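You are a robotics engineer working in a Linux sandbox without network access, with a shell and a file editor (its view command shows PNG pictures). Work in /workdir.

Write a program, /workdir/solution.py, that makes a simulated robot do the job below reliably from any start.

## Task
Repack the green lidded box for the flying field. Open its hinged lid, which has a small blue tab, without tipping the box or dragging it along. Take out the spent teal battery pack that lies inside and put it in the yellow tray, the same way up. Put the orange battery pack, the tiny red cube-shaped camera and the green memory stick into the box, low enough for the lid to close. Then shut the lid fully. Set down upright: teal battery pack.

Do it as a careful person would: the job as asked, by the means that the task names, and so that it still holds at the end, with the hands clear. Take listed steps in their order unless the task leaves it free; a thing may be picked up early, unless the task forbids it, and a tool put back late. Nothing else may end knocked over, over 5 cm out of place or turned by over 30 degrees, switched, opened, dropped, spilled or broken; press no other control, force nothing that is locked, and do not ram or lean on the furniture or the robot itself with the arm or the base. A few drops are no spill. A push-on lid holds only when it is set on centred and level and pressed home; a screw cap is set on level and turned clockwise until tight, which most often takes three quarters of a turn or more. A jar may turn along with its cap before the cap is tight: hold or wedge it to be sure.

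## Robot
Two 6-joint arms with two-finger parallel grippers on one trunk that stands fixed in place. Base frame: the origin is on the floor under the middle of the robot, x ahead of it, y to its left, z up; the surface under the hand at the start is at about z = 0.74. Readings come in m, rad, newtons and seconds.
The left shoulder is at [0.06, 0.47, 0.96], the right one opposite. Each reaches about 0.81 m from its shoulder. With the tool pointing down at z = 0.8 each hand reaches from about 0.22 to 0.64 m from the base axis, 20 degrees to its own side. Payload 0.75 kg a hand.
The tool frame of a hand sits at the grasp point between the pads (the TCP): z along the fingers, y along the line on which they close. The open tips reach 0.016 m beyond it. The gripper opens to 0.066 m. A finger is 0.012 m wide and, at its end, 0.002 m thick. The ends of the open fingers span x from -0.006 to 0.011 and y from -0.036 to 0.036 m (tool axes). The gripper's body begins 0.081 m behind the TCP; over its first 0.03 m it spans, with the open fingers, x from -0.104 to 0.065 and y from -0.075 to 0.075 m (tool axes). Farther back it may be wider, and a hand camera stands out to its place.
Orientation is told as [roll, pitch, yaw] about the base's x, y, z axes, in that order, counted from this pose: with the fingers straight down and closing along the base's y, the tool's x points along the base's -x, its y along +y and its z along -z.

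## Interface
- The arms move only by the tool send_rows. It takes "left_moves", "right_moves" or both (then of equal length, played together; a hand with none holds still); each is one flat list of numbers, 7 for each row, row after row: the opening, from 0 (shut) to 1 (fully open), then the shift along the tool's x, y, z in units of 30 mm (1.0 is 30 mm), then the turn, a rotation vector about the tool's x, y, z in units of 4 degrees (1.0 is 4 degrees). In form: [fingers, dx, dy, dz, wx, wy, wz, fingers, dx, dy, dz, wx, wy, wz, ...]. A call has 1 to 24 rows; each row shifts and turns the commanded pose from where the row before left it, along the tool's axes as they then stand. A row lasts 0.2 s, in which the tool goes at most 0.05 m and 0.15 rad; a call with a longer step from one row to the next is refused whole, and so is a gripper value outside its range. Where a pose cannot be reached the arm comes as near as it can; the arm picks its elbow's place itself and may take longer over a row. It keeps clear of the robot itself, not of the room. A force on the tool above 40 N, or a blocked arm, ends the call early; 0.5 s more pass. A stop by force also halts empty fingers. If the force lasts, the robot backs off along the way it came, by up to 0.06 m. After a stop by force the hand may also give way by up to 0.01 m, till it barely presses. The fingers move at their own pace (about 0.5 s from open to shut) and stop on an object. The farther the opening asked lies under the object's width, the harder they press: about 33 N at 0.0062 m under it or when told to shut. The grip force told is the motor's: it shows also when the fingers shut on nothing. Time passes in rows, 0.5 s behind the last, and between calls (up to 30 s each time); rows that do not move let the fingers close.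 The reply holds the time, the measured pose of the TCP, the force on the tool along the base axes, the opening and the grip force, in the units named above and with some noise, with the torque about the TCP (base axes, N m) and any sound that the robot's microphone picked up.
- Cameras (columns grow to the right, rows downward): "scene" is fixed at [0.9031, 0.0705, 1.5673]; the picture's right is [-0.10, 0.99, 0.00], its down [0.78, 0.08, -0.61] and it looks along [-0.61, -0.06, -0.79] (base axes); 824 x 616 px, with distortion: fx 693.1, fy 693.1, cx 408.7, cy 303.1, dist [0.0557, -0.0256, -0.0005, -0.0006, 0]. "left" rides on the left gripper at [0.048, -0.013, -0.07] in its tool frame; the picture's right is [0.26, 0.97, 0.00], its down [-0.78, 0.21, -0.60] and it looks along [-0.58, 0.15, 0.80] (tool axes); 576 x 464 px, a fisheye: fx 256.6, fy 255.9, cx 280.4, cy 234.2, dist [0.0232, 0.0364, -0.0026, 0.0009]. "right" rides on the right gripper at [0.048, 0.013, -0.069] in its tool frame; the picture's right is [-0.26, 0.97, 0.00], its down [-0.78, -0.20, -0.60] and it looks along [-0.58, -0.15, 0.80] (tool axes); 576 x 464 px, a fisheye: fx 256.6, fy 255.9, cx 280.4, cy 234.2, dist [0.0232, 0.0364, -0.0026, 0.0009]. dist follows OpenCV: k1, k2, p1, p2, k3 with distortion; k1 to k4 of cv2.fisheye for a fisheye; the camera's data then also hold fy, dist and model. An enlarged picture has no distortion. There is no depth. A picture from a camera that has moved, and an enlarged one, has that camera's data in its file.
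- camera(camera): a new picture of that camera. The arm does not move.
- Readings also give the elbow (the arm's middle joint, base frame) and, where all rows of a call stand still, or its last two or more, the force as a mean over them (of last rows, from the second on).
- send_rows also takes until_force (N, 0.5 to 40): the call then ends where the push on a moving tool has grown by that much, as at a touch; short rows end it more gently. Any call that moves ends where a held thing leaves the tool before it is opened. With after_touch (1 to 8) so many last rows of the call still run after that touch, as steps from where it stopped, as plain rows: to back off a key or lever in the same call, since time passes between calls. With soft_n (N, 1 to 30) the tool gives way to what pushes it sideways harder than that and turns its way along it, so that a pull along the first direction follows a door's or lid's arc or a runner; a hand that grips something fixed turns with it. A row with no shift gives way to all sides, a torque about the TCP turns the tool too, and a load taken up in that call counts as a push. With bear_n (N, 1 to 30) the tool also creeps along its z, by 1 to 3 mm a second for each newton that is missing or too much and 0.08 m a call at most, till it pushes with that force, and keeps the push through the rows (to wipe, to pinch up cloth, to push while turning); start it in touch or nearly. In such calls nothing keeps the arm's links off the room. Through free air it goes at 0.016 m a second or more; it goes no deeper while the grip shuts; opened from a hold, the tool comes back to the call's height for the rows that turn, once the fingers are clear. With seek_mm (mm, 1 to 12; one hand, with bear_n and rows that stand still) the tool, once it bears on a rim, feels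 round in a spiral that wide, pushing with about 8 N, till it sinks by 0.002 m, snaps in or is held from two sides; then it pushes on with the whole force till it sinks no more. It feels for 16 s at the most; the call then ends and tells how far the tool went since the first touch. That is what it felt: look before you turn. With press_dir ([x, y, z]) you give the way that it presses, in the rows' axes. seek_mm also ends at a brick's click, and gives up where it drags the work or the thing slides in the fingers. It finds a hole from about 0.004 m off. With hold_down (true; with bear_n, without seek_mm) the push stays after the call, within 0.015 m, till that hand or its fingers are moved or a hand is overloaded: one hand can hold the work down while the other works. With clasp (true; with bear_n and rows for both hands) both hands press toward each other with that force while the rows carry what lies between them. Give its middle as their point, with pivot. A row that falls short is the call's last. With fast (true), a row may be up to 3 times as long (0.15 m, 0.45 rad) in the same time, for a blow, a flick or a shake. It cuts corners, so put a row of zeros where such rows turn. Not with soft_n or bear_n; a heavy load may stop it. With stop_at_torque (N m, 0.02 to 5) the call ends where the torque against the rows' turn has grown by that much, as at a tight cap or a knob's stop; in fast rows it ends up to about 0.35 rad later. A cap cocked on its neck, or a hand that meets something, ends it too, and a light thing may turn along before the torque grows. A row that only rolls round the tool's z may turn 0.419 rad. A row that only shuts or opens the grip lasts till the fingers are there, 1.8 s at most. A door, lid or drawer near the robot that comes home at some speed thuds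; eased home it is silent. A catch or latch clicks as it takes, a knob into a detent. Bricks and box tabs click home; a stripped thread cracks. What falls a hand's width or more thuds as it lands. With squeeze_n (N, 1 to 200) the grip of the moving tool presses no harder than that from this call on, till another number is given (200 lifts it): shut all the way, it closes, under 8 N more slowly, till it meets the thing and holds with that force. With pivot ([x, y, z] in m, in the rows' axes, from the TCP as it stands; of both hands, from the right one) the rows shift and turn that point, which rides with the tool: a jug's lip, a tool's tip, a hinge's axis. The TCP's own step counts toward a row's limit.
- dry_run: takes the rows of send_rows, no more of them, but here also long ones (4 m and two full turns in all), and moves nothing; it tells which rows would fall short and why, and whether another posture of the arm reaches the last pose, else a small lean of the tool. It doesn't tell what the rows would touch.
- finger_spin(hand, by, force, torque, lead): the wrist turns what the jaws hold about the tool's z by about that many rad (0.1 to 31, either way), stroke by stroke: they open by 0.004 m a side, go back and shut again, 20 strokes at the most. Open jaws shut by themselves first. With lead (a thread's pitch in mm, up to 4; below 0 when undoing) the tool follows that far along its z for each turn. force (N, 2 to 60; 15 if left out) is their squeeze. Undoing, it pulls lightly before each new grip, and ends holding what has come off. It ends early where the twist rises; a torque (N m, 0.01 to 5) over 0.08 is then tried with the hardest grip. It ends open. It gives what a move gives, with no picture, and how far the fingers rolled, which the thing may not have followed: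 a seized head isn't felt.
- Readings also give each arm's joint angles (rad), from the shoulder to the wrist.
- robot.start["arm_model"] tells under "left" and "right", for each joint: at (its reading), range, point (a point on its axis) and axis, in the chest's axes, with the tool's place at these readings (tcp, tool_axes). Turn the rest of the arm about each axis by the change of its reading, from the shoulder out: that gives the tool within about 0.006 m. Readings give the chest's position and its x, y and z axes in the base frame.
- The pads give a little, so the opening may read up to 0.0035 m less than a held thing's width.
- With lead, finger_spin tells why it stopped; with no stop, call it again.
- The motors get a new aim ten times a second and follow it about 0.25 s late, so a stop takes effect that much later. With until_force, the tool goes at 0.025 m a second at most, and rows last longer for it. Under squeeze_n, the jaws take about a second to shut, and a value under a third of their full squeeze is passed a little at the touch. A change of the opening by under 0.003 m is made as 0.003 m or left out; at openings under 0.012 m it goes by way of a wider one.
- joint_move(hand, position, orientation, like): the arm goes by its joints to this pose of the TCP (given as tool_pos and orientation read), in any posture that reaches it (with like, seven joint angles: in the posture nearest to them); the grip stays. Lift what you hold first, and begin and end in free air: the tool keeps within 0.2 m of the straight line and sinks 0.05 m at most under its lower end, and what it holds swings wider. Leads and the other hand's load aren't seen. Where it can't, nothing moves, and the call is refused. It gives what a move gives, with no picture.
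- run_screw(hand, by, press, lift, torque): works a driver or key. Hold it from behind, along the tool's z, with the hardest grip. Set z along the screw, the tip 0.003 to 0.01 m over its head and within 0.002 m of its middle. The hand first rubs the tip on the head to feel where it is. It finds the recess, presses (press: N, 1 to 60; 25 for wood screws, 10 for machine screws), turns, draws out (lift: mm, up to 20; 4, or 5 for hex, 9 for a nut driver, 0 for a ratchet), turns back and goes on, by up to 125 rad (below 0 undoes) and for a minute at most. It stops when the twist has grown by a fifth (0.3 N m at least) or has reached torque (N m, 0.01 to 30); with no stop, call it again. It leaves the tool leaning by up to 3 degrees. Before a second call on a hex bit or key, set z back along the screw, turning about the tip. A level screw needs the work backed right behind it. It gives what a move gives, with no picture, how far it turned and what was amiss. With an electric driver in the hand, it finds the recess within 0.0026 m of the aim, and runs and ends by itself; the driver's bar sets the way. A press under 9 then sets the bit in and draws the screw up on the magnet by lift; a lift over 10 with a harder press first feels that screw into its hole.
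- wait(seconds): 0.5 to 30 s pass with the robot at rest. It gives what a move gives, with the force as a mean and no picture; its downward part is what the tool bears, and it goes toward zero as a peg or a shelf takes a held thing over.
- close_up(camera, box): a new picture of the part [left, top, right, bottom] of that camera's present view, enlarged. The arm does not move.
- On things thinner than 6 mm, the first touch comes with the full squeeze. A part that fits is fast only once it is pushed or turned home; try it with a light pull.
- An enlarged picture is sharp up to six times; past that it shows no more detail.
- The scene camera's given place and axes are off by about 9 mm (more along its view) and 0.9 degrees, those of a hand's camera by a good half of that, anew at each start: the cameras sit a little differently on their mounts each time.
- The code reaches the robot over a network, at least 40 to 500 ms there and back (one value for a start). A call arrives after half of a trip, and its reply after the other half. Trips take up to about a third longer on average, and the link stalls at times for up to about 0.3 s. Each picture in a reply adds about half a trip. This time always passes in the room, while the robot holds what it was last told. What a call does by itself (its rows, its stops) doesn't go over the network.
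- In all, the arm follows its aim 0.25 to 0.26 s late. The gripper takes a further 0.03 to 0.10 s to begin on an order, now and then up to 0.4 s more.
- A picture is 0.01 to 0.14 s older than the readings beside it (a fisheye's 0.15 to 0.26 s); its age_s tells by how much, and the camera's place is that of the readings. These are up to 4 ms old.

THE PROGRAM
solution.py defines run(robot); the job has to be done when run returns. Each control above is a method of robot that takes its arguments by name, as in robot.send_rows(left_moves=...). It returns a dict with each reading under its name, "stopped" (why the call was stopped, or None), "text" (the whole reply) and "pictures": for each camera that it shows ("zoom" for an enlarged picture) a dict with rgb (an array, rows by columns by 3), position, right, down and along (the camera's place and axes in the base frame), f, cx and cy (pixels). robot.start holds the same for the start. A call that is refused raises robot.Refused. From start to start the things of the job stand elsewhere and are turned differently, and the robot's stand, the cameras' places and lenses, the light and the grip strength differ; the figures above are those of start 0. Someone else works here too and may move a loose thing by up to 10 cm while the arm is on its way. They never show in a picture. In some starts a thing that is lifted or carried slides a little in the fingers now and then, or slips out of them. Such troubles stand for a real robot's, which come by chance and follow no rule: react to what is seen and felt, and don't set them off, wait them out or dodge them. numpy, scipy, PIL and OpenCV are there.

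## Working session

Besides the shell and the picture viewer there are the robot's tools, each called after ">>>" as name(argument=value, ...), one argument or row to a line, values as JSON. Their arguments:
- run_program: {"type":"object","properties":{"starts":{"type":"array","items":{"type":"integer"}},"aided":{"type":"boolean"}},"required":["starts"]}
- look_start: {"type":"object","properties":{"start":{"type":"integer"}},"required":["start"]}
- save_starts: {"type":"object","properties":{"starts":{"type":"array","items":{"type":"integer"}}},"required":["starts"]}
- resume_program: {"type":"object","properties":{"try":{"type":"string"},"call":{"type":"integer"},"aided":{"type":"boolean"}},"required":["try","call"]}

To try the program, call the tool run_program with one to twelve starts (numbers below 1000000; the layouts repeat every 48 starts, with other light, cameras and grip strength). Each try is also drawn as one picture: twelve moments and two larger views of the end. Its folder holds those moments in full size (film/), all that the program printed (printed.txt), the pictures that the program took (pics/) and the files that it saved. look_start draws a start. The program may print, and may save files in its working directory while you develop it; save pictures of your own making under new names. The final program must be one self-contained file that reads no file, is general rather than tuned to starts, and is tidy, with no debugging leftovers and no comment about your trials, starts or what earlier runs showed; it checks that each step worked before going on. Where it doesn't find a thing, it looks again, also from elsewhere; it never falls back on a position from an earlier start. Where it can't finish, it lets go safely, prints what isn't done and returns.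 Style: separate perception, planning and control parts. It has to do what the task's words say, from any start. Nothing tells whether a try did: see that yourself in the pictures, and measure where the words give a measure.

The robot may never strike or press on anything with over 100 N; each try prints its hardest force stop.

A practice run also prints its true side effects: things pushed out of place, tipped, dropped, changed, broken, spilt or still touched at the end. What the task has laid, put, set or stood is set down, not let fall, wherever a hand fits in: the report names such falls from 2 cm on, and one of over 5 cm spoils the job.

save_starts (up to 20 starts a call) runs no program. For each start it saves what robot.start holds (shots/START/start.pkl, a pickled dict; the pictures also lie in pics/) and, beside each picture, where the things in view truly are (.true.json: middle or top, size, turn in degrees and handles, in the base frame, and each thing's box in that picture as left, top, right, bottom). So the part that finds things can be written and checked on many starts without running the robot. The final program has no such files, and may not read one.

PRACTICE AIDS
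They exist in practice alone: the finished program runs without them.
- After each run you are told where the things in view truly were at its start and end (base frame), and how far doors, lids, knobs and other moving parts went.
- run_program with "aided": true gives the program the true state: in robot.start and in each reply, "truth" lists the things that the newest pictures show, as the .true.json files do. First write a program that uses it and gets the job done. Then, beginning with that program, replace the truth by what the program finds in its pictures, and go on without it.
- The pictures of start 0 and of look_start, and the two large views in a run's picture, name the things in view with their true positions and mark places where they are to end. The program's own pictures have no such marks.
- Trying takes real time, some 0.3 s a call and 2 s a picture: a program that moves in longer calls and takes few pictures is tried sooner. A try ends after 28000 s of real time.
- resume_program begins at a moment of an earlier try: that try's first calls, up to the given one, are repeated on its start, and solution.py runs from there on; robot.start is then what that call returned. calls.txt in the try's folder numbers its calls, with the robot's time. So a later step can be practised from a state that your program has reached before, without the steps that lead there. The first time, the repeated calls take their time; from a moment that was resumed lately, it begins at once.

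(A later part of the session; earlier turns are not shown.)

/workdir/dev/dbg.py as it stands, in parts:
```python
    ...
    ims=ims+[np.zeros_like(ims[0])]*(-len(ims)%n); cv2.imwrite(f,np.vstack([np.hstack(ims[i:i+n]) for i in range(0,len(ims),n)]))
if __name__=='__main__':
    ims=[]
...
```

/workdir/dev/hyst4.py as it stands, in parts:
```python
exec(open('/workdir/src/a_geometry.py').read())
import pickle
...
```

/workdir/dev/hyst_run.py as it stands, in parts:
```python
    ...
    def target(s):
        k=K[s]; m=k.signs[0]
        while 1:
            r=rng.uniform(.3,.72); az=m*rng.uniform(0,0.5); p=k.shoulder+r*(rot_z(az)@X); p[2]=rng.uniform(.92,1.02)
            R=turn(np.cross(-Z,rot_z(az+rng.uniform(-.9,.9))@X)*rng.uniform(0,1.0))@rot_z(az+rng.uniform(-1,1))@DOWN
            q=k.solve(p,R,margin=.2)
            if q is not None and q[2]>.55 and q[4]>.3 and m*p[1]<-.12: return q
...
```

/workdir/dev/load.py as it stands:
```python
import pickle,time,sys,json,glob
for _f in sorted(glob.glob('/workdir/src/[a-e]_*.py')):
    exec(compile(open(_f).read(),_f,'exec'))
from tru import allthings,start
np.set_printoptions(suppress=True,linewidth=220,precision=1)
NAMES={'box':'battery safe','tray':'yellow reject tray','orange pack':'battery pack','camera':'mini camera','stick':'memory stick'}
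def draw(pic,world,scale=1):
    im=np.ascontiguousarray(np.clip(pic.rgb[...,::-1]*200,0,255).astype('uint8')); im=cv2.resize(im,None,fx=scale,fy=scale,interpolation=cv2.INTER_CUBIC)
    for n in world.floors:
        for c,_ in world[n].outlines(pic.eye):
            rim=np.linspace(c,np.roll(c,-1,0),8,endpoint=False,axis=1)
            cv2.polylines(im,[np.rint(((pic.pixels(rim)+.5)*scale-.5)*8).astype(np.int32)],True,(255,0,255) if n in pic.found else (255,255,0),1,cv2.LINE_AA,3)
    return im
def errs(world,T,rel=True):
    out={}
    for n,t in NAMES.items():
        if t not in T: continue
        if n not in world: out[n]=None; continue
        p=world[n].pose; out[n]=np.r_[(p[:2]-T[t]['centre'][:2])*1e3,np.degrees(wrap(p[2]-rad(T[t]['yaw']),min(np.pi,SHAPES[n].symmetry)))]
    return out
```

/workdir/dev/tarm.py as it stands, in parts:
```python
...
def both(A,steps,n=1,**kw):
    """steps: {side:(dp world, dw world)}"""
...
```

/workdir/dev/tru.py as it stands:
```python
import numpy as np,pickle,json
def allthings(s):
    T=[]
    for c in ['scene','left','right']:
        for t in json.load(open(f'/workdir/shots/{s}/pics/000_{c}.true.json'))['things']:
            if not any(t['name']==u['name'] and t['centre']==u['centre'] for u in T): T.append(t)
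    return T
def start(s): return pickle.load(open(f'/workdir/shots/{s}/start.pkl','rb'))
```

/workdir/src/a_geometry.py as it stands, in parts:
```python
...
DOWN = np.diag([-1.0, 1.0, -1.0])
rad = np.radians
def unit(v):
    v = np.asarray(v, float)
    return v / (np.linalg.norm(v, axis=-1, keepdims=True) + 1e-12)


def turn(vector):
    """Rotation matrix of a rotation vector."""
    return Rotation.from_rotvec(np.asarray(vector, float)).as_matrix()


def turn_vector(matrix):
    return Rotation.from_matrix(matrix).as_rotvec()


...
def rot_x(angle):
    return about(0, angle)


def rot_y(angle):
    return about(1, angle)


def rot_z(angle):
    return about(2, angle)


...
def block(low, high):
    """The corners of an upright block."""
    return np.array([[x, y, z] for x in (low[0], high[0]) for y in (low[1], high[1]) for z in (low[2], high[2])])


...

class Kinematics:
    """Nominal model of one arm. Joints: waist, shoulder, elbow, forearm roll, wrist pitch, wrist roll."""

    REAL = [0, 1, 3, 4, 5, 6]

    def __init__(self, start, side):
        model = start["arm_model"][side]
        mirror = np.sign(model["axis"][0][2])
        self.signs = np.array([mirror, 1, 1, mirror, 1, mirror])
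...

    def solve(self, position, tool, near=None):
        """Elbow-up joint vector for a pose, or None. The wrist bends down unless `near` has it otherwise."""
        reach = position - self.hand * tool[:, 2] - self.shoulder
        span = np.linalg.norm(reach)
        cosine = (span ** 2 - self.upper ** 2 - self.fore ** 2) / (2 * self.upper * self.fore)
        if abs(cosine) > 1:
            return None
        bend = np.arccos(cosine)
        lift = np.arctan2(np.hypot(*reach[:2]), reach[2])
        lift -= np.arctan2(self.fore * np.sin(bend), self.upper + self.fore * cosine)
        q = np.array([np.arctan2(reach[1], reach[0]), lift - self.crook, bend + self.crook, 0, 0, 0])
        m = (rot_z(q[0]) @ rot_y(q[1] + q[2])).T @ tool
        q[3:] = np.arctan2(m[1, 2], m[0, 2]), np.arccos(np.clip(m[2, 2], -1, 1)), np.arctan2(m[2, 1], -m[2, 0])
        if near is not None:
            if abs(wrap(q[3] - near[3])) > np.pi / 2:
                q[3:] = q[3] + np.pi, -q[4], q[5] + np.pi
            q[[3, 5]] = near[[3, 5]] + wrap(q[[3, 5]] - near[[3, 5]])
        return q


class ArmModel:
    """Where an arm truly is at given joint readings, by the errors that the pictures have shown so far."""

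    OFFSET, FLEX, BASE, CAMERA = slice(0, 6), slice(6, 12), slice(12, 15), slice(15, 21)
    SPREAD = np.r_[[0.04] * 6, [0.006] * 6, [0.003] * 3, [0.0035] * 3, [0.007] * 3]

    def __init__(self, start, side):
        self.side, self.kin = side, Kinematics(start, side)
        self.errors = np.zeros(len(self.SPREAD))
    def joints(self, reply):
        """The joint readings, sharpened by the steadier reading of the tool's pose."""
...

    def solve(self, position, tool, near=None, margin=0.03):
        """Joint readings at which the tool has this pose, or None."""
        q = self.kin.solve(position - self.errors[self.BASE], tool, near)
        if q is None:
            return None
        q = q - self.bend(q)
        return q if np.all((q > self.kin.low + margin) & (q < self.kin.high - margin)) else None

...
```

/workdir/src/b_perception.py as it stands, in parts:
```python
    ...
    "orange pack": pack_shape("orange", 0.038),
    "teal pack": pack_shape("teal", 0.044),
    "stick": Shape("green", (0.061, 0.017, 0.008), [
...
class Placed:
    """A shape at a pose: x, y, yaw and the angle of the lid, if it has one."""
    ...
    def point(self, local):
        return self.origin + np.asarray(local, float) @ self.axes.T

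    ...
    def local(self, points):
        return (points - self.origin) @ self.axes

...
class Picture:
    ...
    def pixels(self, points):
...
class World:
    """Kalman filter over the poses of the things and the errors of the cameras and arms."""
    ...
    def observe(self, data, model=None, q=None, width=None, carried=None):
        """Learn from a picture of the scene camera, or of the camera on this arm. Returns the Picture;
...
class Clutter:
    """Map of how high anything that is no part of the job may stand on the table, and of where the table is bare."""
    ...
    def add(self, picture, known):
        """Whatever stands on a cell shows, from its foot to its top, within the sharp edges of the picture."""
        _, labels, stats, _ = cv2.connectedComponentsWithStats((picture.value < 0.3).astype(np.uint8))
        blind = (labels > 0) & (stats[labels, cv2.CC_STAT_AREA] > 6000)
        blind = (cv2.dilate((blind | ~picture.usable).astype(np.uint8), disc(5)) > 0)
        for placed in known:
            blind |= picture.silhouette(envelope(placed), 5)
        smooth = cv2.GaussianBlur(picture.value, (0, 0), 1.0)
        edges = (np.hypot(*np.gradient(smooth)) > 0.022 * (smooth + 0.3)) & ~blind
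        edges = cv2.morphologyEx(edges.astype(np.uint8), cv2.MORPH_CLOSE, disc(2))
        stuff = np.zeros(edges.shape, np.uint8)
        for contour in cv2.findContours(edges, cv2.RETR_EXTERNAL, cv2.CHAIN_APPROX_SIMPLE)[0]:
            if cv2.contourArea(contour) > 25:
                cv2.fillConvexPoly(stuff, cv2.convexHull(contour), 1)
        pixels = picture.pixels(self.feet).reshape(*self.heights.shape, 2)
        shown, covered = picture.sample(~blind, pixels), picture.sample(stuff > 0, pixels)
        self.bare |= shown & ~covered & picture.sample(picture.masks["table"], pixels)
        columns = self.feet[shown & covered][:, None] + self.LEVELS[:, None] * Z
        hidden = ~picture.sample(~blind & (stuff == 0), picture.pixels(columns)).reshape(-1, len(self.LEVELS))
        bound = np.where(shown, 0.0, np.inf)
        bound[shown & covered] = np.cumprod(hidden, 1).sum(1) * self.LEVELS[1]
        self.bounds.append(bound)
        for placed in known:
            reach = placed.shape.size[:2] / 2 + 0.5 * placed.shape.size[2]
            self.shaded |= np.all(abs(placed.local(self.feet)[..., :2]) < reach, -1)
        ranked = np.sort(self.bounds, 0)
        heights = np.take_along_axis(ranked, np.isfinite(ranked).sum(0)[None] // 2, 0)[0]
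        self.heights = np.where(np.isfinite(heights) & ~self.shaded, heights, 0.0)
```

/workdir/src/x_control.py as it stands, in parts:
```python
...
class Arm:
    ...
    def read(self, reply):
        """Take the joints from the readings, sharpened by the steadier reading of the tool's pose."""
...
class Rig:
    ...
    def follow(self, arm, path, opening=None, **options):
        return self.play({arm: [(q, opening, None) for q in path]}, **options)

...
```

View /workdir/v/b.png

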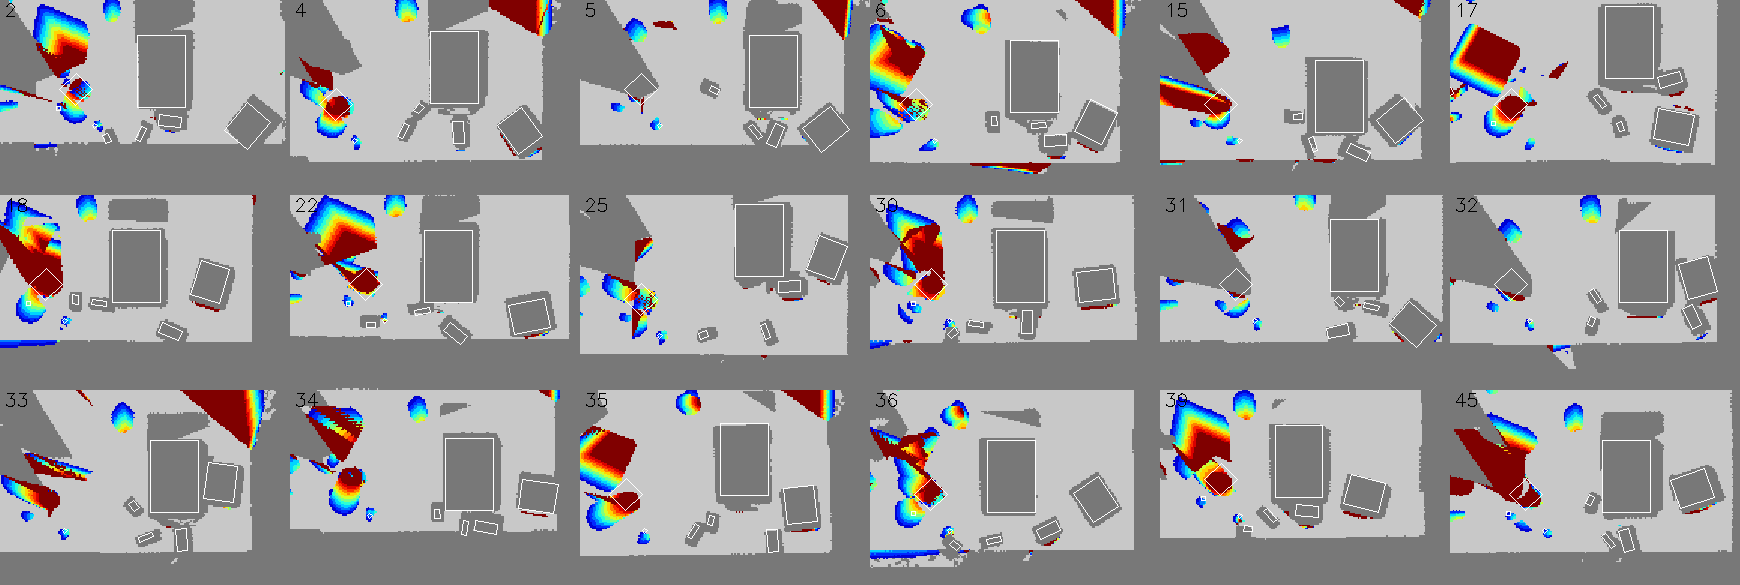

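View /workdir/v/a.png

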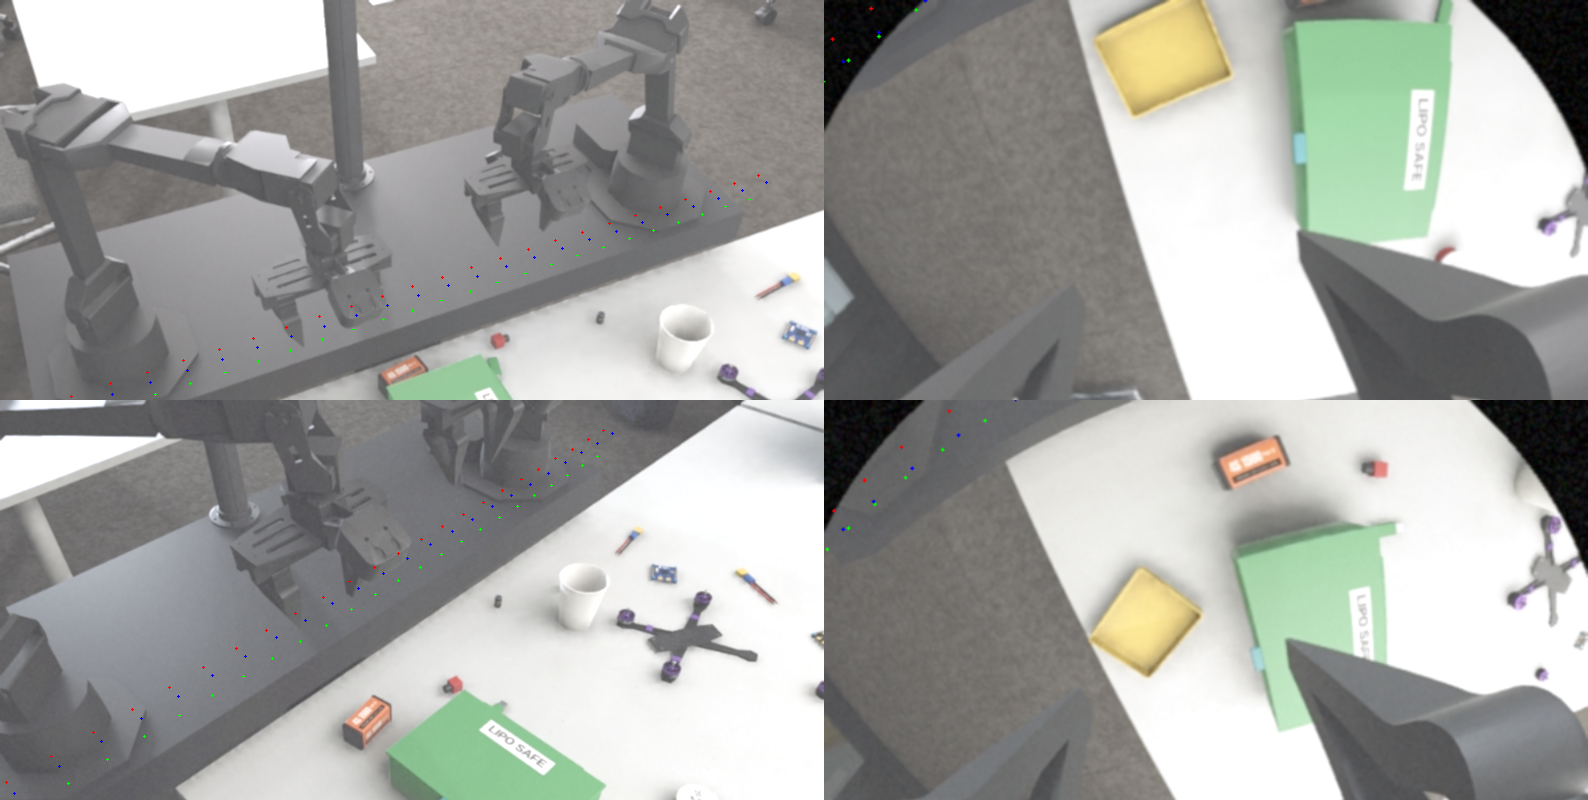

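```bash
cd /workdir; sed -i 's/(picture.value < 0.3).astype/(picture.value < 0.37).astype/' src/b_perception.py; cd dev; python - <<'E'
from load import *
ims=[]
for s in (3,20,13,7):
    st=start(s); M={k:ArmModel(st,k) for k in('left','right')}; w=World(list(M.values()))
    P=[w.observe(st['pictures']['scene'])]+[w.observe(st['pictures'][k],m,m.joints(st),st[k+'_width']) for k,m in M.items()]
    for p in (P[0],) if s in(3,20) else (P[0],P[2]):
        im=np.ascontiguousarray((np.clip(p.rgb[...,::-1]*2.5,0,1)**0.8*255).astype('uint8'))
        for x,z,c in((.17,.833,(0,0,255)),(.17,.783,(0,255,0))):
            for u in p.pixels(np.linspace([x,-.6,z],[x,.6,z],25)): cv2.circle(im,tuple(np.rint(u).astype(int).tolist()),1,c,-1)
        ims.append(cv2.resize(im,(824,616))[100:400] if not p.fisheye else cv2.resize(im,(824,664))[:300])
cv2.imwrite('../v/a.png',np.vstack([np.hstack(ims[k:k+2]) for k in(0,2,4)]))
E
```

```text
(no output)
```

View /workdir/v/a.png

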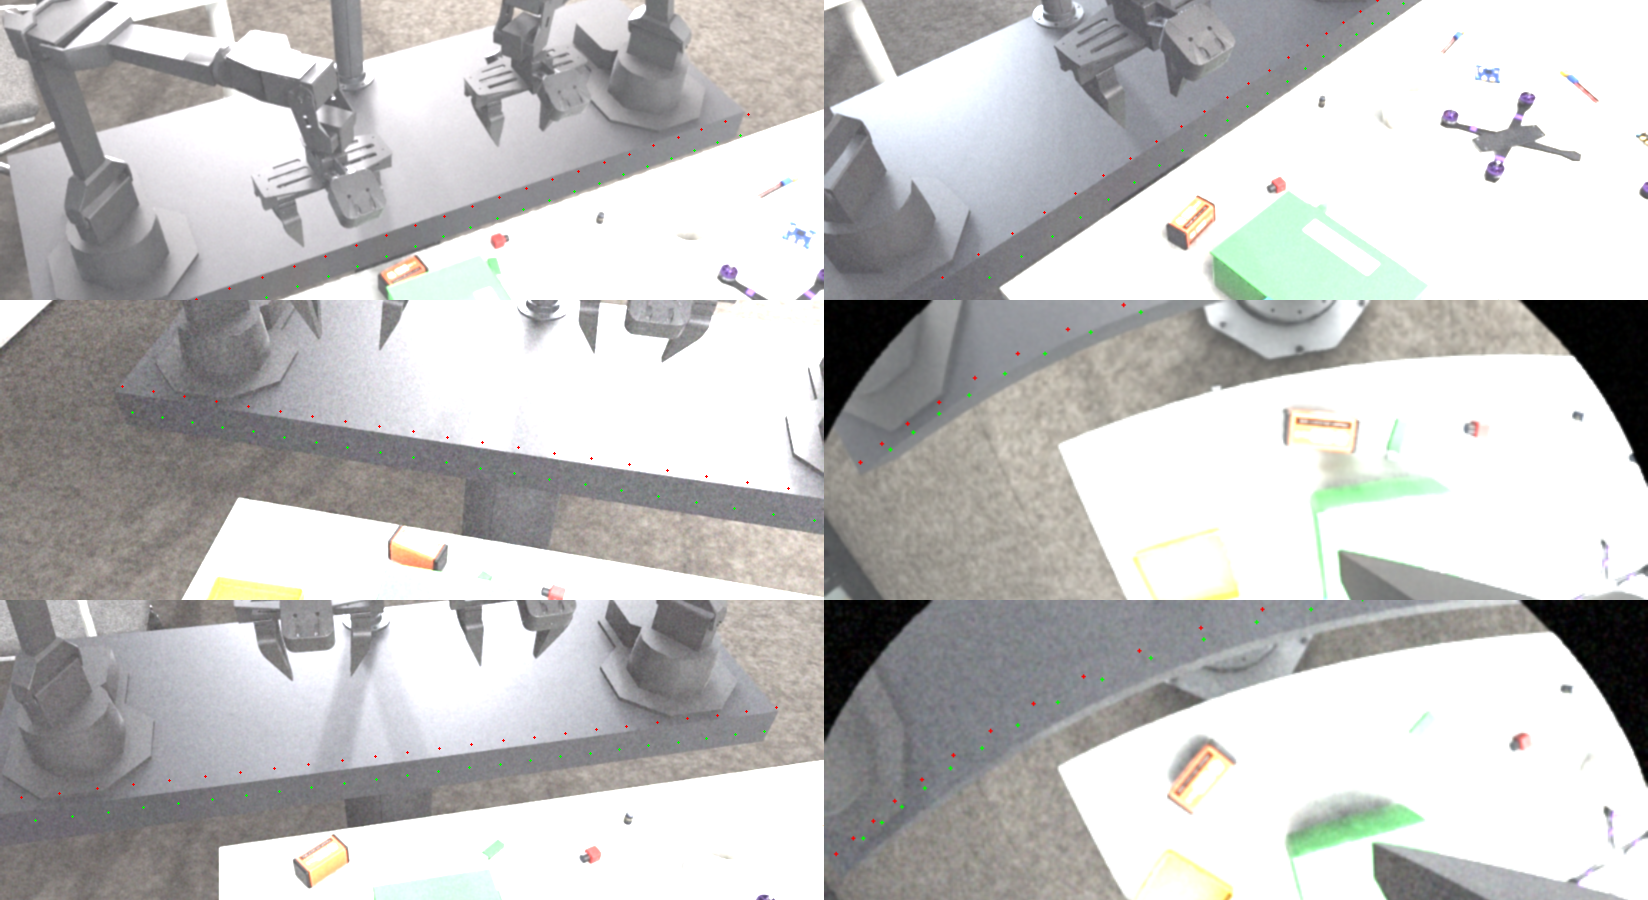

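```bash
cd /workdir; python - <<'E'
s=open('src/a_geometry.py').read()
a=s.index('    def solve(self, position, tool, near=None):'); b=s.index('class ArmModel:')
s=s[:a]+'''    def solve(self, position, tool):
        """Elbow-up, wrist-down joint vectors for any array of poses; NaN where out of reach."""
        reach = position - self.hand * tool[..., 2] - self.shoulder
        cosine = ((reach ** 2).sum(-1) - self.upper ** 2 - self.fore ** 2) / (2 * self.upper * self.fore)
        bend = np.arccos(np.where(abs(cosine) <= 1, cosine, np.nan))
        waist = np.arctan2(reach[..., 1], reach[..., 0])
        lift = np.arctan2(np.hypot(reach[..., 0], reach[..., 1]), reach[..., 2])
        lift = lift - np.arctan2(self.fore * np.sin(bend), self.upper + self.fore * cosine)
        m = np.swapaxes(rot_z(waist) @ rot_y(lift + bend), -1, -2) @ tool
        return np.stack([waist, lift - self.crook, bend + self.crook, np.arctan2(m[..., 1, 2], m[..., 0, 2]),
                         np.arccos(np.clip(m[..., 2, 2], -1, 1)), np.arctan2(m[..., 2, 1], -m[..., 2, 0])], -1)


'''+s[b:]
a=s.index('    def solve(self, position, tool, near=None, margin=0.03):')
s=s[:a]+'''    def solve(self, position, tool):
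        """Joint readings at which the tool has these poses; NaN where the arm cannot take one."""
        q = self.kin.solve(position - self.errors[self.BASE], tool)
        q = q - self.bend(q)
        within = np.all((q > self.kin.low + 0.04) & (q < self.kin.high - 0.04), -1) & (q[..., 4] > 0.15)
        return np.where(within[..., None], q, np.nan)

    def through(self, positions, tools):
        """Joint path through a run of poses, or None if the arm cannot follow them smoothly."""
        path = self.solve(positions, tools)
        return path if np.isfinite(path).all() and np.all(abs(np.diff(path, axis=0)) < 0.7) else None

    def line(self, q, position, tool=None, step=0.02):
        """Joint path from q on which the tool goes straight to a pose, or None if the arm cannot follow."""
        begin, axes = self.pose(q)
        swing = np.zeros(3) if tool is None else turn_vector(tool @ axes.T)
        count = int(max(np.linalg.norm(position - begin), 0.2 * np.linalg.norm(swing)) / step - 1e-6) + 1
        shares = np.arange(1, count + 1)[:, None] / count
        path = self.through(begin + shares * (position - begin), turn(shares * swing) @ axes)
        return path if path is not None and np.all(abs(path[0] - q) < 0.7) else None
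'''
s=s.replace('''class Kinematics:''','''def grid(*choices):
    """All combinations of the choices, as one flat array for each."""
    return [values.ravel() for values in np.meshgrid(*choices, indexing="ij")]


class Kinematics:''')
open('src/a_geometry.py','w').write(s)
E
cat > src/c_planning.py <<'E'


# ----------------------------------------------------------------------------
# Planning
# ----------------------------------------------------------------------------

OPEN_WIDTH = 0.066
TIP = np.array([0.004, 0.0, 0.016])
LID_OPEN, LID_HALF_OPEN = rad(105), rad(50)


def filled(low, high, radius):
    """Balls (x, y, z, radius) that fill a block."""
    lines = [np.linspace(a + 0.75 * radius, b - 0.75 * radius, max(2, round((b - a) / (1.5 * radius))))
             for a, b in zip(low, high)]
    return np.column_stack(grid(*lines, [radius]))


HAND_BODY = np.vstack([filled([-0.024, -0.076, -0.112], [0.024, 0.076, -0.071], 0.014),
                       filled([0.024, -0.028, -0.09], [0.066, 0.028, -0.063], 0.013),
                       filled([-0.122, -0.03, -0.15], [-0.03, 0.03, -0.098], 0.018),
                       [[-0.005, 0.0, z, 0.045] for z in (-0.135, -0.17, -0.2)]])


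def hand_balls(width):
    """The hand at this opening as balls in the tool frame, the fingers first."""
    back, across, side = grid([0.0, 0.005, 0.011, 0.018, 0.027, 0.037, 0.048, 0.062, 0.076], [0, 0.5, 1], [-1, 1])
    radius = np.minimum(0.001 + 0.18 * back, 0.012)
    low, high = -0.001 - 0.42 * back + radius, 0.009 + 0.28 * back - radius
    x = np.maximum(low, -0.018) * (1 - across) + np.minimum(high, 0.018) * across
    fingers = np.column_stack([x, side * (width / 2 + np.minimum(0.27 * back, 0.015)), TIP[2] - back, radius])
    return np.vstack([fingers[np.argsort(back, kind="stable")], HAND_BODY])


def arm_balls(model, path, local):
    """Centres of the balls of the hand (`local`) and the arm for each joint vector of a path, and their radii."""
    elbow, wrist, tcp, tool = model.links(np.reshape(path, (-1, 6)))
    hand = tcp[:, None] + np.einsum("nij,kj->nki", tool, local[:, :3])
    links = [np.linspace(elbow, end, 7, axis=1) for end in (wrist, model.kin.shoulder)]
    links[1] = links[1][:, :4]
    return np.concatenate([hand, *links], 1), np.r_[local[:, 3], [0.042] * 11]


class Obstacles:
    """What an arm must keep clear of: the table, the robot's stand, the other arm, the things, and clutter."""

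    def __init__(self, things, clutter, other=None):
        self.things, self.clutter, self.other = things, clutter, other
        self.blocks = []
        self.add(np.zeros(3), np.eye(3), [-0.2, -0.6, 0.7], [0.182, 0.6, 0.835])
        self.add(np.zeros(3), np.eye(3), [-0.12, -0.04, 0.8], [-0.02, 0.04, 1.8])
        for name, thing in things.items():
            x, y, z = thing.shape.size * [0.5, 0.5, 1]
            if name == "box":
                self.add(thing.hinge, thing.lid_axes, [-x, -0.161, 0], [x, 0.003, 0.004])
                self.add(thing.hinge, thing.lid_axes, [-0.015, -0.172, -0.001], [0.015, -0.16, 0.005])
                z = BOX_HEIGHT
            if name == "tray" or name == "box" and thing.pose[3] > 0.5:
                for s in (-1, 1):
                    self.add(thing.origin, thing.axes, [s * x, -y, 0], [s * (x - 0.004), y, z])
                    self.add(thing.origin, thing.axes, [-x, s * y, 0], [x, s * (y - 0.004), z])
            else:
                self.add(thing.origin, thing.axes, [-x, -y, 0], [x, y, z])
        self.heights = ndimage.maximum_filter(clutter.heights, 5)

    def add(self, origin, axes, low, high):
        self.blocks.append((origin + axes @ np.add(low, high) / 2, axes, abs(np.subtract(high, low)) / 2))

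    def changed(self, **things):
        """The same with these things elsewhere, or (None) left out."""
        things = {name: thing for name, thing in {**self.things, **things}.items() if thing is not None}
        return Obstacles(things, self.clutter, self.other)

    def with_lid(self, angle):
        box = self.things["box"]
        return self.changed(box=Placed(box.shape, [*box.pose[:3], angle]))

    def clearance(self, model, path, balls, sink=0.0):
        """For each joint vector the least gap to an obstacle, and the least height over clutter.
        The table counts as lower by `sink`."""
        centres, radii = arm_balls(model, path, balls)
        above = centres[..., 2] - radii - TABLE_Z
        gap = above + sink
        for middle, axes, half in self.blocks:
            beyond = abs((centres - middle) @ axes) - half
            gap = np.minimum(gap, np.linalg.norm(np.maximum(beyond, 0), axis=-1) - radii)
        if self.other and self.other[0] is not model:
            coarse = np.array([[0, 0, -0.02, 0.05], [0, 0, -0.09, 0.085], [-0.07, 0, -0.125, 0.07]])
            for centre, radius in zip(*[a.reshape(a.shape[-2:]) if a.ndim > 1 else a
                                        for a in arm_balls(*self.other, coarse)]):
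                gap = np.minimum(gap, np.linalg.norm(centres - centre, axis=-1) - radii - radius - 0.02)
        cells = np.clip((centres[..., :2] - Clutter.LOW) / Clutter.CELL, 0, np.array(self.heights.shape) - 1)
        heights = self.heights[cells[..., 0].astype(int), cells[..., 1].astype(int)]
        return gap.min(1), np.where(heights > 0, above - heights, 1.0).min(1)

    def cost(self, model, path, balls, least=0.002):
        """How awkward each joint vector is near the table: tight, over clutter, stretched or near a joint's limit.
        Infinite if it is out of reach or nearer than `least` to an obstacle."""
        path = np.reshape(path, (-1, 6))
        cost, reached = np.full(len(path), np.inf), np.isfinite(path).all(1)
        if reached.any():
            q = path[reached]
            gap, over = self.clearance(model, q, balls, sink=0.016)
            span = np.linalg.norm(model.links(q)[1] - model.kin.shoulder, axis=1)
            strains = [(0.013 - gap) / 0.005, np.minimum(0.005 - over, 0.02) / 0.007, (span - 0.55) / 0.03,
                       (0.45 - q[:, 4]) / 0.2, (abs(q[:, 5]) - 2.6) / 0.3, (abs(q[:, 3]) - 1.5) / 0.5]
            cost[reached] = np.where((gap > least) & (span < 0.601), (np.maximum(strains, 0) ** 2).sum(0), np.inf)
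        return cost


def joint_line(model, begin, end, step=0.012):
    """Joint vectors from begin (left out) to end, with the hand moving about `step` from one to the next."""
    travel = abs(end - begin) @ [0.55, 0.55, 0.4, 0.2, 0.2, 0.1]
    return np.linspace(begin, end, int(travel / step / 1.5) + 2)[1:]


def route(obstacles, model, begin, end, balls):
    """Corners of a free joint path from begin to end, or None."""
    random = np.random.default_rng(0)
    ends = np.array([begin, end])
    end_gaps, end_overs = obstacles.clearance(model, ends, balls)
    positions, tools = model.pose(ends)

    def free(corners, margin, heed_clutter):
        path = np.vstack([joint_line(model, a, b) for a, b in zip([begin, *corners], corners)])
        gap, over = obstacles.clearance(model, path, balls)
        away = 0.25 * np.linalg.norm(model.pose(path)[0][:, None] - positions, axis=2)
        return (np.all(gap > np.minimum(margin, (end_gaps - 0.003 + away).min(1))) and
                (not heed_clutter or np.all(over > np.minimum(0.01, (end_overs - 0.01 + away).min(1)))))

    def retreats(index):
        shifts = [height * Z + back * unit((model.kin.shoulder - positions[index]) * [1, 1, 0]) + along * tools[index, :, 2]
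                  for height, back, along in zip(*grid([0.0, 0.05, 0.12, 0.2], [0.0, 0.06, 0.15], [0.0, -0.05]))]
        found = model.solve(positions[index] + np.array(shifts), tools[index])
        return [q for q in found if np.all(abs(q - ends[index]) < 1.2)] or [ends[index]]

    firsts, lasts = retreats(0), retreats(1)
    options = [[end]] + [[first, last, end] for first in firsts for last in lasts]
    for _ in range(120):
        first, last = firsts[random.integers(len(firsts))], lasts[random.integers(len(lasts))]
        middle = first + random.uniform(0, 1, 6) * (last - first) + random.normal(0, 0.25, 6) * [1, 1, 1, 0, 1, 0]
        if np.all((middle > model.kin.low + 0.1) & (middle < model.kin.high - 0.1)) and middle[4] > 0.3:
            options.append([first, middle, last, end])
    options.sort(key=lambda corners: np.linalg.norm(np.diff([begin, *corners], axis=0) * [3, 3, 2, 1, 1, 0.5], axis=1).sum())
    for margin, heed_clutter in ((0.025, True), (0.012, False)):
        for corners in options[:1] + options[1:40:3] + options[40::5]:
            if free(corners, margin, heed_clutter):
                return corners
    return None


def rest_joints(model):
    """A posture off to the arm's own side, out of the way of the other arm and the scene camera."""
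    return np.array([-0.25 * np.sign(model.kin.shoulder[1]), -0.2, 1.75, 0.0, 1.5, 0.0])


def viewpoints(obstacles, model, target, distance, near):
    """Postures from which the hand's camera sees a point from about this distance, those like `near` first."""
    heading, tilt, spin = grid(rad(np.arange(0, 360, 30)), rad([0, 15, 30, 45]), rad(np.arange(0, 360, 45)))
    tools = rot_z(heading) @ rot_y(tilt) @ rot_z(spin) @ DOWN
    sight = tools @ unit([-0.15, 0.0, 1.0])
    q = model.solve(target - distance * sight - tools @ [0.048, 0.0, -0.07], tools)
    cost = obstacles.cost(model, q, hand_balls(OPEN_WIDTH), least=0.03) + (tilt / rad(35)) ** 2
    cost += np.nan_to_num(((q - near) ** 2).sum(1))
    return [q[i] for i in np.argsort(cost) if np.isfinite(cost[i])]


def way_out(obstacles, model, q, height, loads):
    """The best straight path up and away from q, and its cost, for a hand that is each of `loads` (balls) on it."""
    position, tool = model.pose(q)
    best = None, np.inf
    for direction, price in ((unit(Z - tool[:, 2]), 0.0), (Z, 0.1), (-tool[:, 2], 0.2), (unit(0.5 * Z - tool[:, 2] + 0.4 * unit(model.kin.shoulder - position)), 0.5)):
        path = model.line(q, position + direction * height / direction[2], step=0.012) if price < best[1] else None
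        if path is not None:
            cost = price + max(obstacles.cost(model, [q, *path], balls).max() for balls in loads)
            best = min(best, (np.vstack([q, path]), cost), key=lambda option: option[1])
    return best


class Grip:
    """How a thing is taken: the height of the fingertips, the play of the open jaws, and how far
    the hand may be turned off square (degrees) or lie off the middle."""

    def __init__(self, tip_height, play, leans, skews, offsets):
        self.tip_height, self.play, self.leans, self.skews, self.offsets = tip_height, play, leans, skews, offsets


PACK_TURNS = [0, -8, 8], [0, -12, 12, -24, 24], [0, -0.015, 0.015]
GRIPS = {"teal pack": Grip(0.018, 0.022, *PACK_TURNS),
         "orange pack": Grip(0.013, 0.022, *PACK_TURNS),
         "camera": Grip(0.003, 0.018, [0, -8, 8, -16, 16], [0, -12, 12], [0]),
         "stick": Grip(0.0012, 0.016, [0, -5, 5, -10, 10], [0, -12, 12, -24, 24], [0, -0.008, 0.008])}


class Grasp:
    """A thing's place in the hand, and the path up from where the hand takes it."""

    def __init__(self, name, model, choice, opening, origin, axes):
        self.name, self.model, self.choice, self.opening = name, model, choice, opening
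        self.origin, self.axes, self.width = origin, axes, SHAPES[name].size[1]
        x, y, z = SHAPES[name].size * [0.5, 0.5, 1]
        points = np.column_stack(grid(np.linspace(-x, x, 7), [-y, 0, y], [0, z / 2, z]))
        self.balls = np.vstack([hand_balls(self.width), np.c_[origin + points @ axes.T, np.zeros(len(points))]])
        self.path, self.cost = None, np.inf

    def thing(self, q, floor):
        """The thing as it stands when the hand lets go of it at q."""
        position, tool = self.model.pose(q)
        heading = tool @ self.axes[:, 0]
        pose = [*(position + tool @ self.origin)[:2], np.arctan2(heading[1], heading[0]), 0.0]
        return Placed(SHAPES[self.name], pose, floor)


def lift_height(floor):
    """Out of the box a thing has to rise over the rim; from the table a little less will do."""
    return BOX_HEIGHT + 0.02 if floor > TABLE_Z + TRAY_FLOOR else 0.06


def grasps(obstacles, name, model, like=None, count=14):
    """The best ways for this arm to take a thing, best first; with `like`, that grasp alone if it still fits."""
    thing, grip = obstacles.things[name], GRIPS[name]
    flip, pitch, lean, skew, offset, tight = choices = np.array(
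        grid([0, 180], np.arange(-50, 51, 10), grip.leans, grip.skews, grip.offsets, [0, 1]))
    axes = rot_z(thing.pose[2] + rad(skew))
    tools = axes @ rot_x(rad(lean)) @ rot_y(rad(pitch)) @ rot_z(rad(flip)) @ DOWN
    width = thing.shape.size[1] / np.cos(rad(skew)) + 0.012 * np.tan(rad(abs(skew)))
    opening = np.minimum(np.round(width + grip.play * (1 - 0.45 * tight), 3), OPEN_WIDTH)
    height = grip.tip_height + 0.005 * abs(tools[:, 2, 0]) + opening / 2 * abs(tools[:, 2, 1])
    middles = thing.point(offset[:, None] * X)
    positions = middles + height[:, None] * Z - tools @ TIP
    q = model.solve(positions, tools)
    price = (pitch / 40) ** 2 + (lean / 1.2 / max(grip.leans) * 2) ** 2 + (skew / 18) ** 2 + (offset / 0.016) ** 2 + tight
    if like:
        price[np.any(choices.T != like.choice, 1)] = np.inf
    others, cost = obstacles.changed(**{name: None}), price.copy()
    for value in np.unique(opening):
        alike = (opening == value) & np.isfinite(price)
        cost[alike] += others.cost(model, q[alike], hand_balls(value))
    found, tried = [], set()
    for i in np.argsort(cost)[:np.isfinite(cost).sum()]:
        kind = flip[i], pitch[i], np.sign(skew[i])
        if kind in tried:
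            continue
        origin = middles[i] - offset[i] * axes[i, :, 0] - positions[i]
        grasp = Grasp(name, model, choices[:, i], opening[i], origin @ tools[i], tools[i].T @ axes[i])
        grasp.path, rest = way_out(others, model, q[i], lift_height(thing.floor), [hand_balls(opening[i]), grasp.balls])
        if grasp.path is not None:
            grasp.cost = price[i] + rest
            found.append(grasp)
            tried.add(kind)
        if len(found) == count:
            break
    return sorted(found, key=lambda grasp: grasp.cost)


class Spots:
    """Places where a thing may be set down: points on one floor, yaws, and a price for each."""

    def __init__(self, points, yaws, prices):
        self.points, self.yaws, self.prices, self.floor = points, yaws, prices, points[0, 2]


def spots_in_tray(tray):
    x, y, yaw = grid([0, -0.01, 0.01], [0, -0.01, 0.01], rad(np.arange(0, 360, 15)))
    points = tray.point(np.c_[x, y, 0 * x + TRAY_FLOOR])
    return Spots(points, tray.pose[2] + yaw, (x ** 2 + y ** 2) / 0.012 ** 2 + np.sin(yaw) ** 2)


def spots_in_box(box, shoulder, far):
    """A large thing goes `far` from the shoulder, to leave the handy places to the small ones."""
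    x, y, yaw = grid(np.linspace(-0.09, 0.09, 10), np.linspace(-0.05, 0.05, 6), rad(np.arange(0, 360, 15)))
    points = box.point(np.c_[x, y, 0 * x + BOX_FLOOR])
    distance = np.linalg.norm(points - shoulder, axis=1)
    return Spots(points, box.pose[2] + yaw, 0.2 * np.sin(2 * yaw) ** 2 + far * (distance.max() - distance) / 0.1)


def spots_on_table(obstacles, target):
    """Bare places with room round them, priced by how far they are from the target."""
    clutter = obstacles.clutter
    bare = ndimage.binary_closing(clutter.bare & (clutter.heights == 0), iterations=2)
    points = clutter.feet[::4, ::4][ndimage.distance_transform_edt(bare)[::4, ::4] * clutter.CELL > 0.025]
    for thing in obstacles.things.values():
        beyond = np.maximum(abs(thing.local(points)[:, :2]) - thing.shape.size[:2] / 2, 0)
        points = points[np.linalg.norm(beyond, axis=1) > 0.04]
    distance = np.linalg.norm(points[:, :2] - target[:2], axis=1)
    index, yaw = grid(np.argsort(distance)[:60], rad(np.arange(0, 360, 30)))
    return Spots(points[index], yaw, distance[index] / 0.05) if len(index) else None


def placings(obstacles, grasp, spots, count=1):
    """The best ways to set a held thing down, each as the path up from there and its cost."""
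    model, others = grasp.model, obstacles.changed(**{grasp.name: None})
    tools = rot_z(spots.yaws) @ grasp.axes.T
    q = model.solve(spots.points - tools @ grasp.origin, tools)
    loads = [grasp.balls, hand_balls(release_width(grasp))]
    cost = spots.prices + np.nan_to_num(((q[:, 5] - grasp.path[0, 5]) / 3) ** 2)
    cost += others.cost(model, q, np.vstack([loads[0][len(loads[1]):], loads[1]]), least=0.004)
    found = []
    for i in np.argsort(cost)[:min(np.isfinite(cost).sum(), 12 * count)]:
        path, rest = way_out(others, model, q[i], lift_height(spots.floor), loads)
        if path is not None:
            found.append((path, spots.prices[i] + rest))
        if len(found) == 3 * count:
            break
    return sorted(found, key=lambda placing: placing[1])[:count]


def release_width(grasp):
    return grasp.width + 0.012


def best_transfer(obstacles, name, models, spots_for):
    """The grasp that serves best to take a thing and set it on one of the spots, and the cost of both."""
    options = sorted((grasp for model in models for grasp in grasps(obstacles, name, model)), key=lambda g: g.cost)
    best, best_cost = None, np.inf
    for grasp in options:
        spots = spots_for(grasp.model)
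        if grasp.cost + 1.0 > best_cost or spots is None:
            break
        for _, cost in placings(obstacles, grasp, spots):
            if grasp.cost + cost < best_cost:
                best, best_cost = grasp, grasp.cost + cost
    return best, best_cost
E
cat > dev/tpl.py <<'E'
from load import *
def truthworld(s):
    st=start(s); T={t['name']:t for t in allthings(s)}; M={k:ArmModel(st,k) for k in('left','right')}; w=World(list(M.values()))
    try: w.clutter=pickle.load(open(f'/tmp/cl{s}.pkl','rb'))
    except Exception:
        w.observe(st['pictures']['scene'])
        for k,m in M.items(): w.observe(st['pictures'][k],m,m.joints(st),st[k+'_width'])
        w.clutter.bounds=[]; pickle.dump(w.clutter,open(f'/tmp/cl{s}.pkl','wb'))
    M={k:ArmModel(st,k) for k in('left','right')}
    th={}
    for n,t in NAMES.items():
        y=rad(T[t]['yaw']); c=np.array(T[t]['centre'][:2])
        if n=='camera': y-=np.pi/2; c=c-0.0055*np.array([np.cos(y),np.sin(y)])
        th[n]=Placed(SHAPES[n],[*c,y,0])
    return M,th,w.clutter
if __name__=='__main__':
  for s in [int(a) for a in sys.argv[1:]] or range(48):
    M,th,cl=truthworld(s); t0=time.time()
    th['teal pack']=Placed(SHAPES['teal pack'],[*th['box'].pose[:2],0,0],TABLE_Z+BOX_FLOOR)
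    ob=Obstacles(th,cl).with_lid(LID_OPEN); out=[]
    for n in('teal pack','orange pack','camera','stick'):
        sp=(lambda m:spots_in_tray(th['tray'])) if n=='teal pack' else (lambda m:spots_in_box(th['box'],m.kin.shoulder,n=='orange pack'))
        g,c=best_transfer(ob,n,M.values(),sp)
        if g is None: out.append(n[:2]+' NONE'+''.join(' %s%d'%(k[0],len(grasps(ob,n,m))) for k,m in M.items())); continue
        path,pc=placings(ob,g,sp(g.model))[0]; new=g.thing(path[0],sp(g.model).floor); ob=ob.changed(**{n:new})
        out.append('%s %s %.1f+%.1f p%d l%d s%d'%(n[:2],g.model.side[0],g.cost,pc,*g.choice[1:4]))
    print(s,'%.0fs'%(time.time()-t0),' | '.join(o.ljust(28) for o in out),flush=True)
E
cd dev; export OMP_NUM_THREADS=1; (python tpl.py $(seq 0 23) > /tmp/a.txt 2>&1 &  python tpl.py $(seq 24 47) > /tmp/b.txt 2>&1; wait); cat /tmp/a.txt /tmp/b.txt
```

```text
0 3s te r 2.9+0.2 p-30 l0 s12     | or l 0.7+5.3 p-20 l0 s12     | ca NONE l7 r0                | st NONE l14 r0              
1 3s te r 7.9+0.0 p-30 l8 s12     | or l 3.2+0.5 p20 l0 s-12     | ca l 0.9+0.0 p0 l8 s0        | st l 1.3+0.7 p-10 l-5 s12   
2 5s te r 1.9+0.0 p-30 l0 s12     | or r 13.2+1.3 p-20 l-8 s0    | ca NONE l14 r1               | st NONE l14 r14             
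3 2s te r 0.0+0.0 p0 l0 s0        | or NONE l0 r0                | ca NONE l0 r0                | st NONE l0 r0               
4 4s te r 1.9+0.6 p-30 l0 s12     | or r 0.6+1.7 p-20 l0 s0      | ca NONE l14 r0               | st NONE l14 r0              
5 3s te r 0.1+0.0 p-10 l0 s0      | or r 0.1+1.1 p-10 l0 s0      | ca NONE l14 r0               | st r 0.4+1.3 p-20 l0 s0     
6 5s te r 1.3+0.0 p-30 l0 s12     | or l 1.9+1.3 p30 l0 s-12     | ca NONE l14 r2               | st NONE l14 r14             
7 5s te r 1.3+0.2 p-30 l0 s12     | or r 8.4+1.2 p20 l0 s0       | ca NONE l14 r0               | st r 4.1+3.8 p20 l5 s-24    
8 4s te r 1.2+0.2 p-30 l0 s12     | or r 4.8+1.5 p20 l0 s0       | ca r 0.1+1.5 p10 l0 s0       | st NONE l14 r14             
9 3s te r 6.1+0.4 p-30 l0 s24     | or l 18.5+0.5 p-30 l-8 s-24  | ca l 3.3+0.5 p10 l-16 s-12   | st l 0.8+0.1 p10 l-5 s0     
10 4s te r 1.4+0.2 p-30 l0 s12     | or r 0.6+1.4 p-30 l0 s0      | ca NONE l14 r0               | st r 0.1+2.9 p10 l0 s0      
11 5s te r 1.2+0.2 p-30 l0 s12     | or r 0.5+1.7 p-10 l0 s-12    | ca r 1.1+2.6 p20 l-8 s0      | st NONE l14 r14             
12 4s te r 1.2+0.0 p-30 l0 s12     | or r 0.2+1.2 p-20 l0 s0      | ca NONE l11 r0               | st r 0.9+4.1 p20 l0 s0      
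13 4s te r 0.6+0.4 p-20 l0 s0      | or r 8.3+1.3 p10 l0 s0       | ca r 5.8+0.6 p20 l16 s-12    | st r 8.4+3.2 p-20 l0 s0     
14 5s te r 0.4+0.3 p-20 l0 s0      | or r 8.2+1.2 p-10 l0 s0      | ca NONE l14 r0               | st r 6.1+0.3 p-10 l-10 s-12 
15 3s te r 0.1+0.0 p-10 l0 s0      | or r 3.7+1.3 p-10 l0 s-24    | ca NONE l12 r0               | st r 16.5+0.2 p0 l10 s-24   
16 4s te r 1.9+1.7 p-30 l0 s12     | or r 0.7+2.1 p20 l0 s0       | ca r 0.6+4.1 p30 l0 s0       | st NONE l14 r14             
17 3s te r 3.2+0.0 p-30 l0 s12     | or r 1.9+1.8 p30 l0 s12      | ca NONE l14 r14              | st r 1.5+4.9 p10 l0 s0      
18 5s te NONE l14 r0               | or NONE l14 r14              | ca l 0.1+1.5 p-10 l0 s0      | st NONE l14 r0              
19 3s te r 0.5+0.1 p-20 l0 s0      | or r 0.5+1.3 p10 l0 s12      | ca r 0.1+1.2 p10 l0 s0       | st r 16.3+2.5 p-20 l-10 s-12
20 4s te r 0.1+0.3 p-10 l0 s0      | or r 8.2+0.8 p-10 l0 s0      | ca r 11.1+0.1 p-10 l8 s12    | st NONE l14 r0              
21 4s te r 0.8+0.0 p-20 l0 s12     | or r 0.1+1.4 p10 l0 s0       | ca NONE l14 r2               | st r 0.9+2.5 p-30 l0 s0     
22 6s te r 2.4+0.2 p-30 l0 s12     | or l 0.1+2.4 p10 l0 s0       | ca NONE l14 r0               | st NONE l14 r4              
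23 3s te r 3.9+0.0 p-30 l0 s12     | or r 0.6+2.9 p-30 l0 s0      | ca NONE l14 r0               | st NONE l14 r14             
24 2s te r 1.1+0.0 p-30 l0 s0      | or r 0.6+1.3 p-20 l0 s0      | ca r 1.2+3.3 p-30 l0 s0      | st NONE l0 r0               
25 4s te r 2.9+0.4 p-30 l0 s12     | or r 9.2+2.0 p-40 l0 s0      | ca r 1.4+2.9 p-20 l0 s-12    | st NONE l14 r14             
26 3s te r 1.0+0.4 p-30 l0 s0      | or r 0.3+1.2 p-20 l0 s0      | ca NONE l14 r0               | st NONE l13 r0              
27 4s te r 3.0+0.2 p-30 l0 s12     | or r 9.2+1.9 p30 l0 s-12     | ca NONE l14 r0               | st NONE l14 r14             
28 4s te r 1.2+0.0 p-30 l0 s12     | or r 1.7+1.2 p-30 l0 s0      | ca r 1.2+1.8 p10 l-8 s0      | st NONE l14 r14             
29 3s te r 0.6+0.2 p-20 l0 s0      | or r 10.0+1.0 p20 l0 s0      | ca NONE l13 r1               | st r 3.0+2.3 p20 l-5 s-24   
30 4s te r 4.3+0.2 p-30 l0 s12     | or l 1.1+1.1 p20 l0 s0       | ca l 8.2+1.5 p0 l0 s0        | st NONE l14 r8              
31 4s te r 0.4+1.7 p-20 l0 s0      | or r 0.2+1.0 p20 l0 s0       | ca r 4.6+1.3 p-10 l-16 s12   | st r 9.9+0.4 p0 l0 s12      
32 3s te r 0.1+0.0 p-10 l0 s0      | or r 0.8+1.0 p-10 l0 s0      | ca r 1.5+0.0 p0 l8 s0        | st NONE l14 r3              
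33 4s te r 0.3+0.1 p-20 l0 s0      | or r 0.0+1.4 p0 l0 s0        | ca NONE l14 r0               | st r 3.2+1.9 p-10 l0 s24    
34 3s te r 0.4+0.4 p-20 l0 s0      | or r 2.2+0.8 p-20 l0 s0      | ca r 3.8+2.4 p-40 l16 s0     | st r 0.0+0.0 p0 l0 s0       
35 4s te r 1.7+0.2 p-30 l0 s12     | or r 1.0+1.3 p-40 l0 s0      | ca l 1.2+3.6 p10 l-8 s-12    | st NONE l14 r1              
36 4s te r 5.8+0.7 p-40 l0 s12     | or r 5.2+3.0 p30 l-8 s0      | ca l 8.9+0.3 p-20 l0 s-12    | st l 3.1+2.7 p10 l-5 s24    
37 3s te r 4.2+0.1 p-40 l0 s12     | or r 8.4+4.8 p20 l0 s0       | ca NONE l14 r13              | st NONE l14 r14             
38 3s te r 0.1+0.3 p-10 l0 s0      | or r 5.1+0.8 p10 l0 s0       | ca NONE l14 r0               | st r 0.1+0.0 p10 l0 s0      
39 6s te l 1.0+11.8 p-30 l0 s0     | or l 13.3+1.1 p30 l0 s-24    | ca l 8.2+2.3 p10 l0 s0       | st NONE l14 r8              
40 3s te r 0.0+0.0 p0 l0 s0        | or NONE l0 r0                | ca r 2.7+0.0 p-30 l-8 s-12   | st r 4.7+0.0 p-10 l-10 s12  
41 3s te r 1.1+0.1 p-20 l0 s12     | or r 0.7+1.2 p20 l0 s-12     | ca NONE l14 r0               | st r 3.3+2.3 p20 l-5 s24    
42 3s te r 0.1+0.1 p-10 l0 s0      | or r 0.0+1.1 p0 l0 s0        | ca NONE l14 r0               | st r 0.0+0.2 p0 l0 s0       
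43 3s te r 0.0+0.3 p0 l0 s0        | or r 10.2+1.0 p-10 l0 s12    | ca r 5.0+1.1 p-30 l-16 s-12  | st NONE l3 r0               
44 3s te r 0.0+0.0 p0 l0 s0        | or r 0.0+0.9 p0 l0 s0        | ca r 0.7+0.0 p0 l-8 s0       | st r 0.2+0.9 p10 l0 s0      
45 3s te r 0.3+0.3 p-10 l0 s0      | or r 0.2+1.1 p10 l0 s0       | ca NONE l7 r0                | st r 0.5+0.3 p10 l0 s-12    
46 4s te r 1.2+0.4 p-30 l0 s12     | or r 6.2+1.2 p30 l-8 s24     | ca NONE l14 r13              | st r 4.9+2.0 p10 l10 s-24   
47 3s te r 0.1+0.1 p-10 l0 s0      | or r 8.2+0.8 p10 l0 s0       | ca NONE l14 r0               | st r 0.5+0.0 p-10 l0 s12    
```

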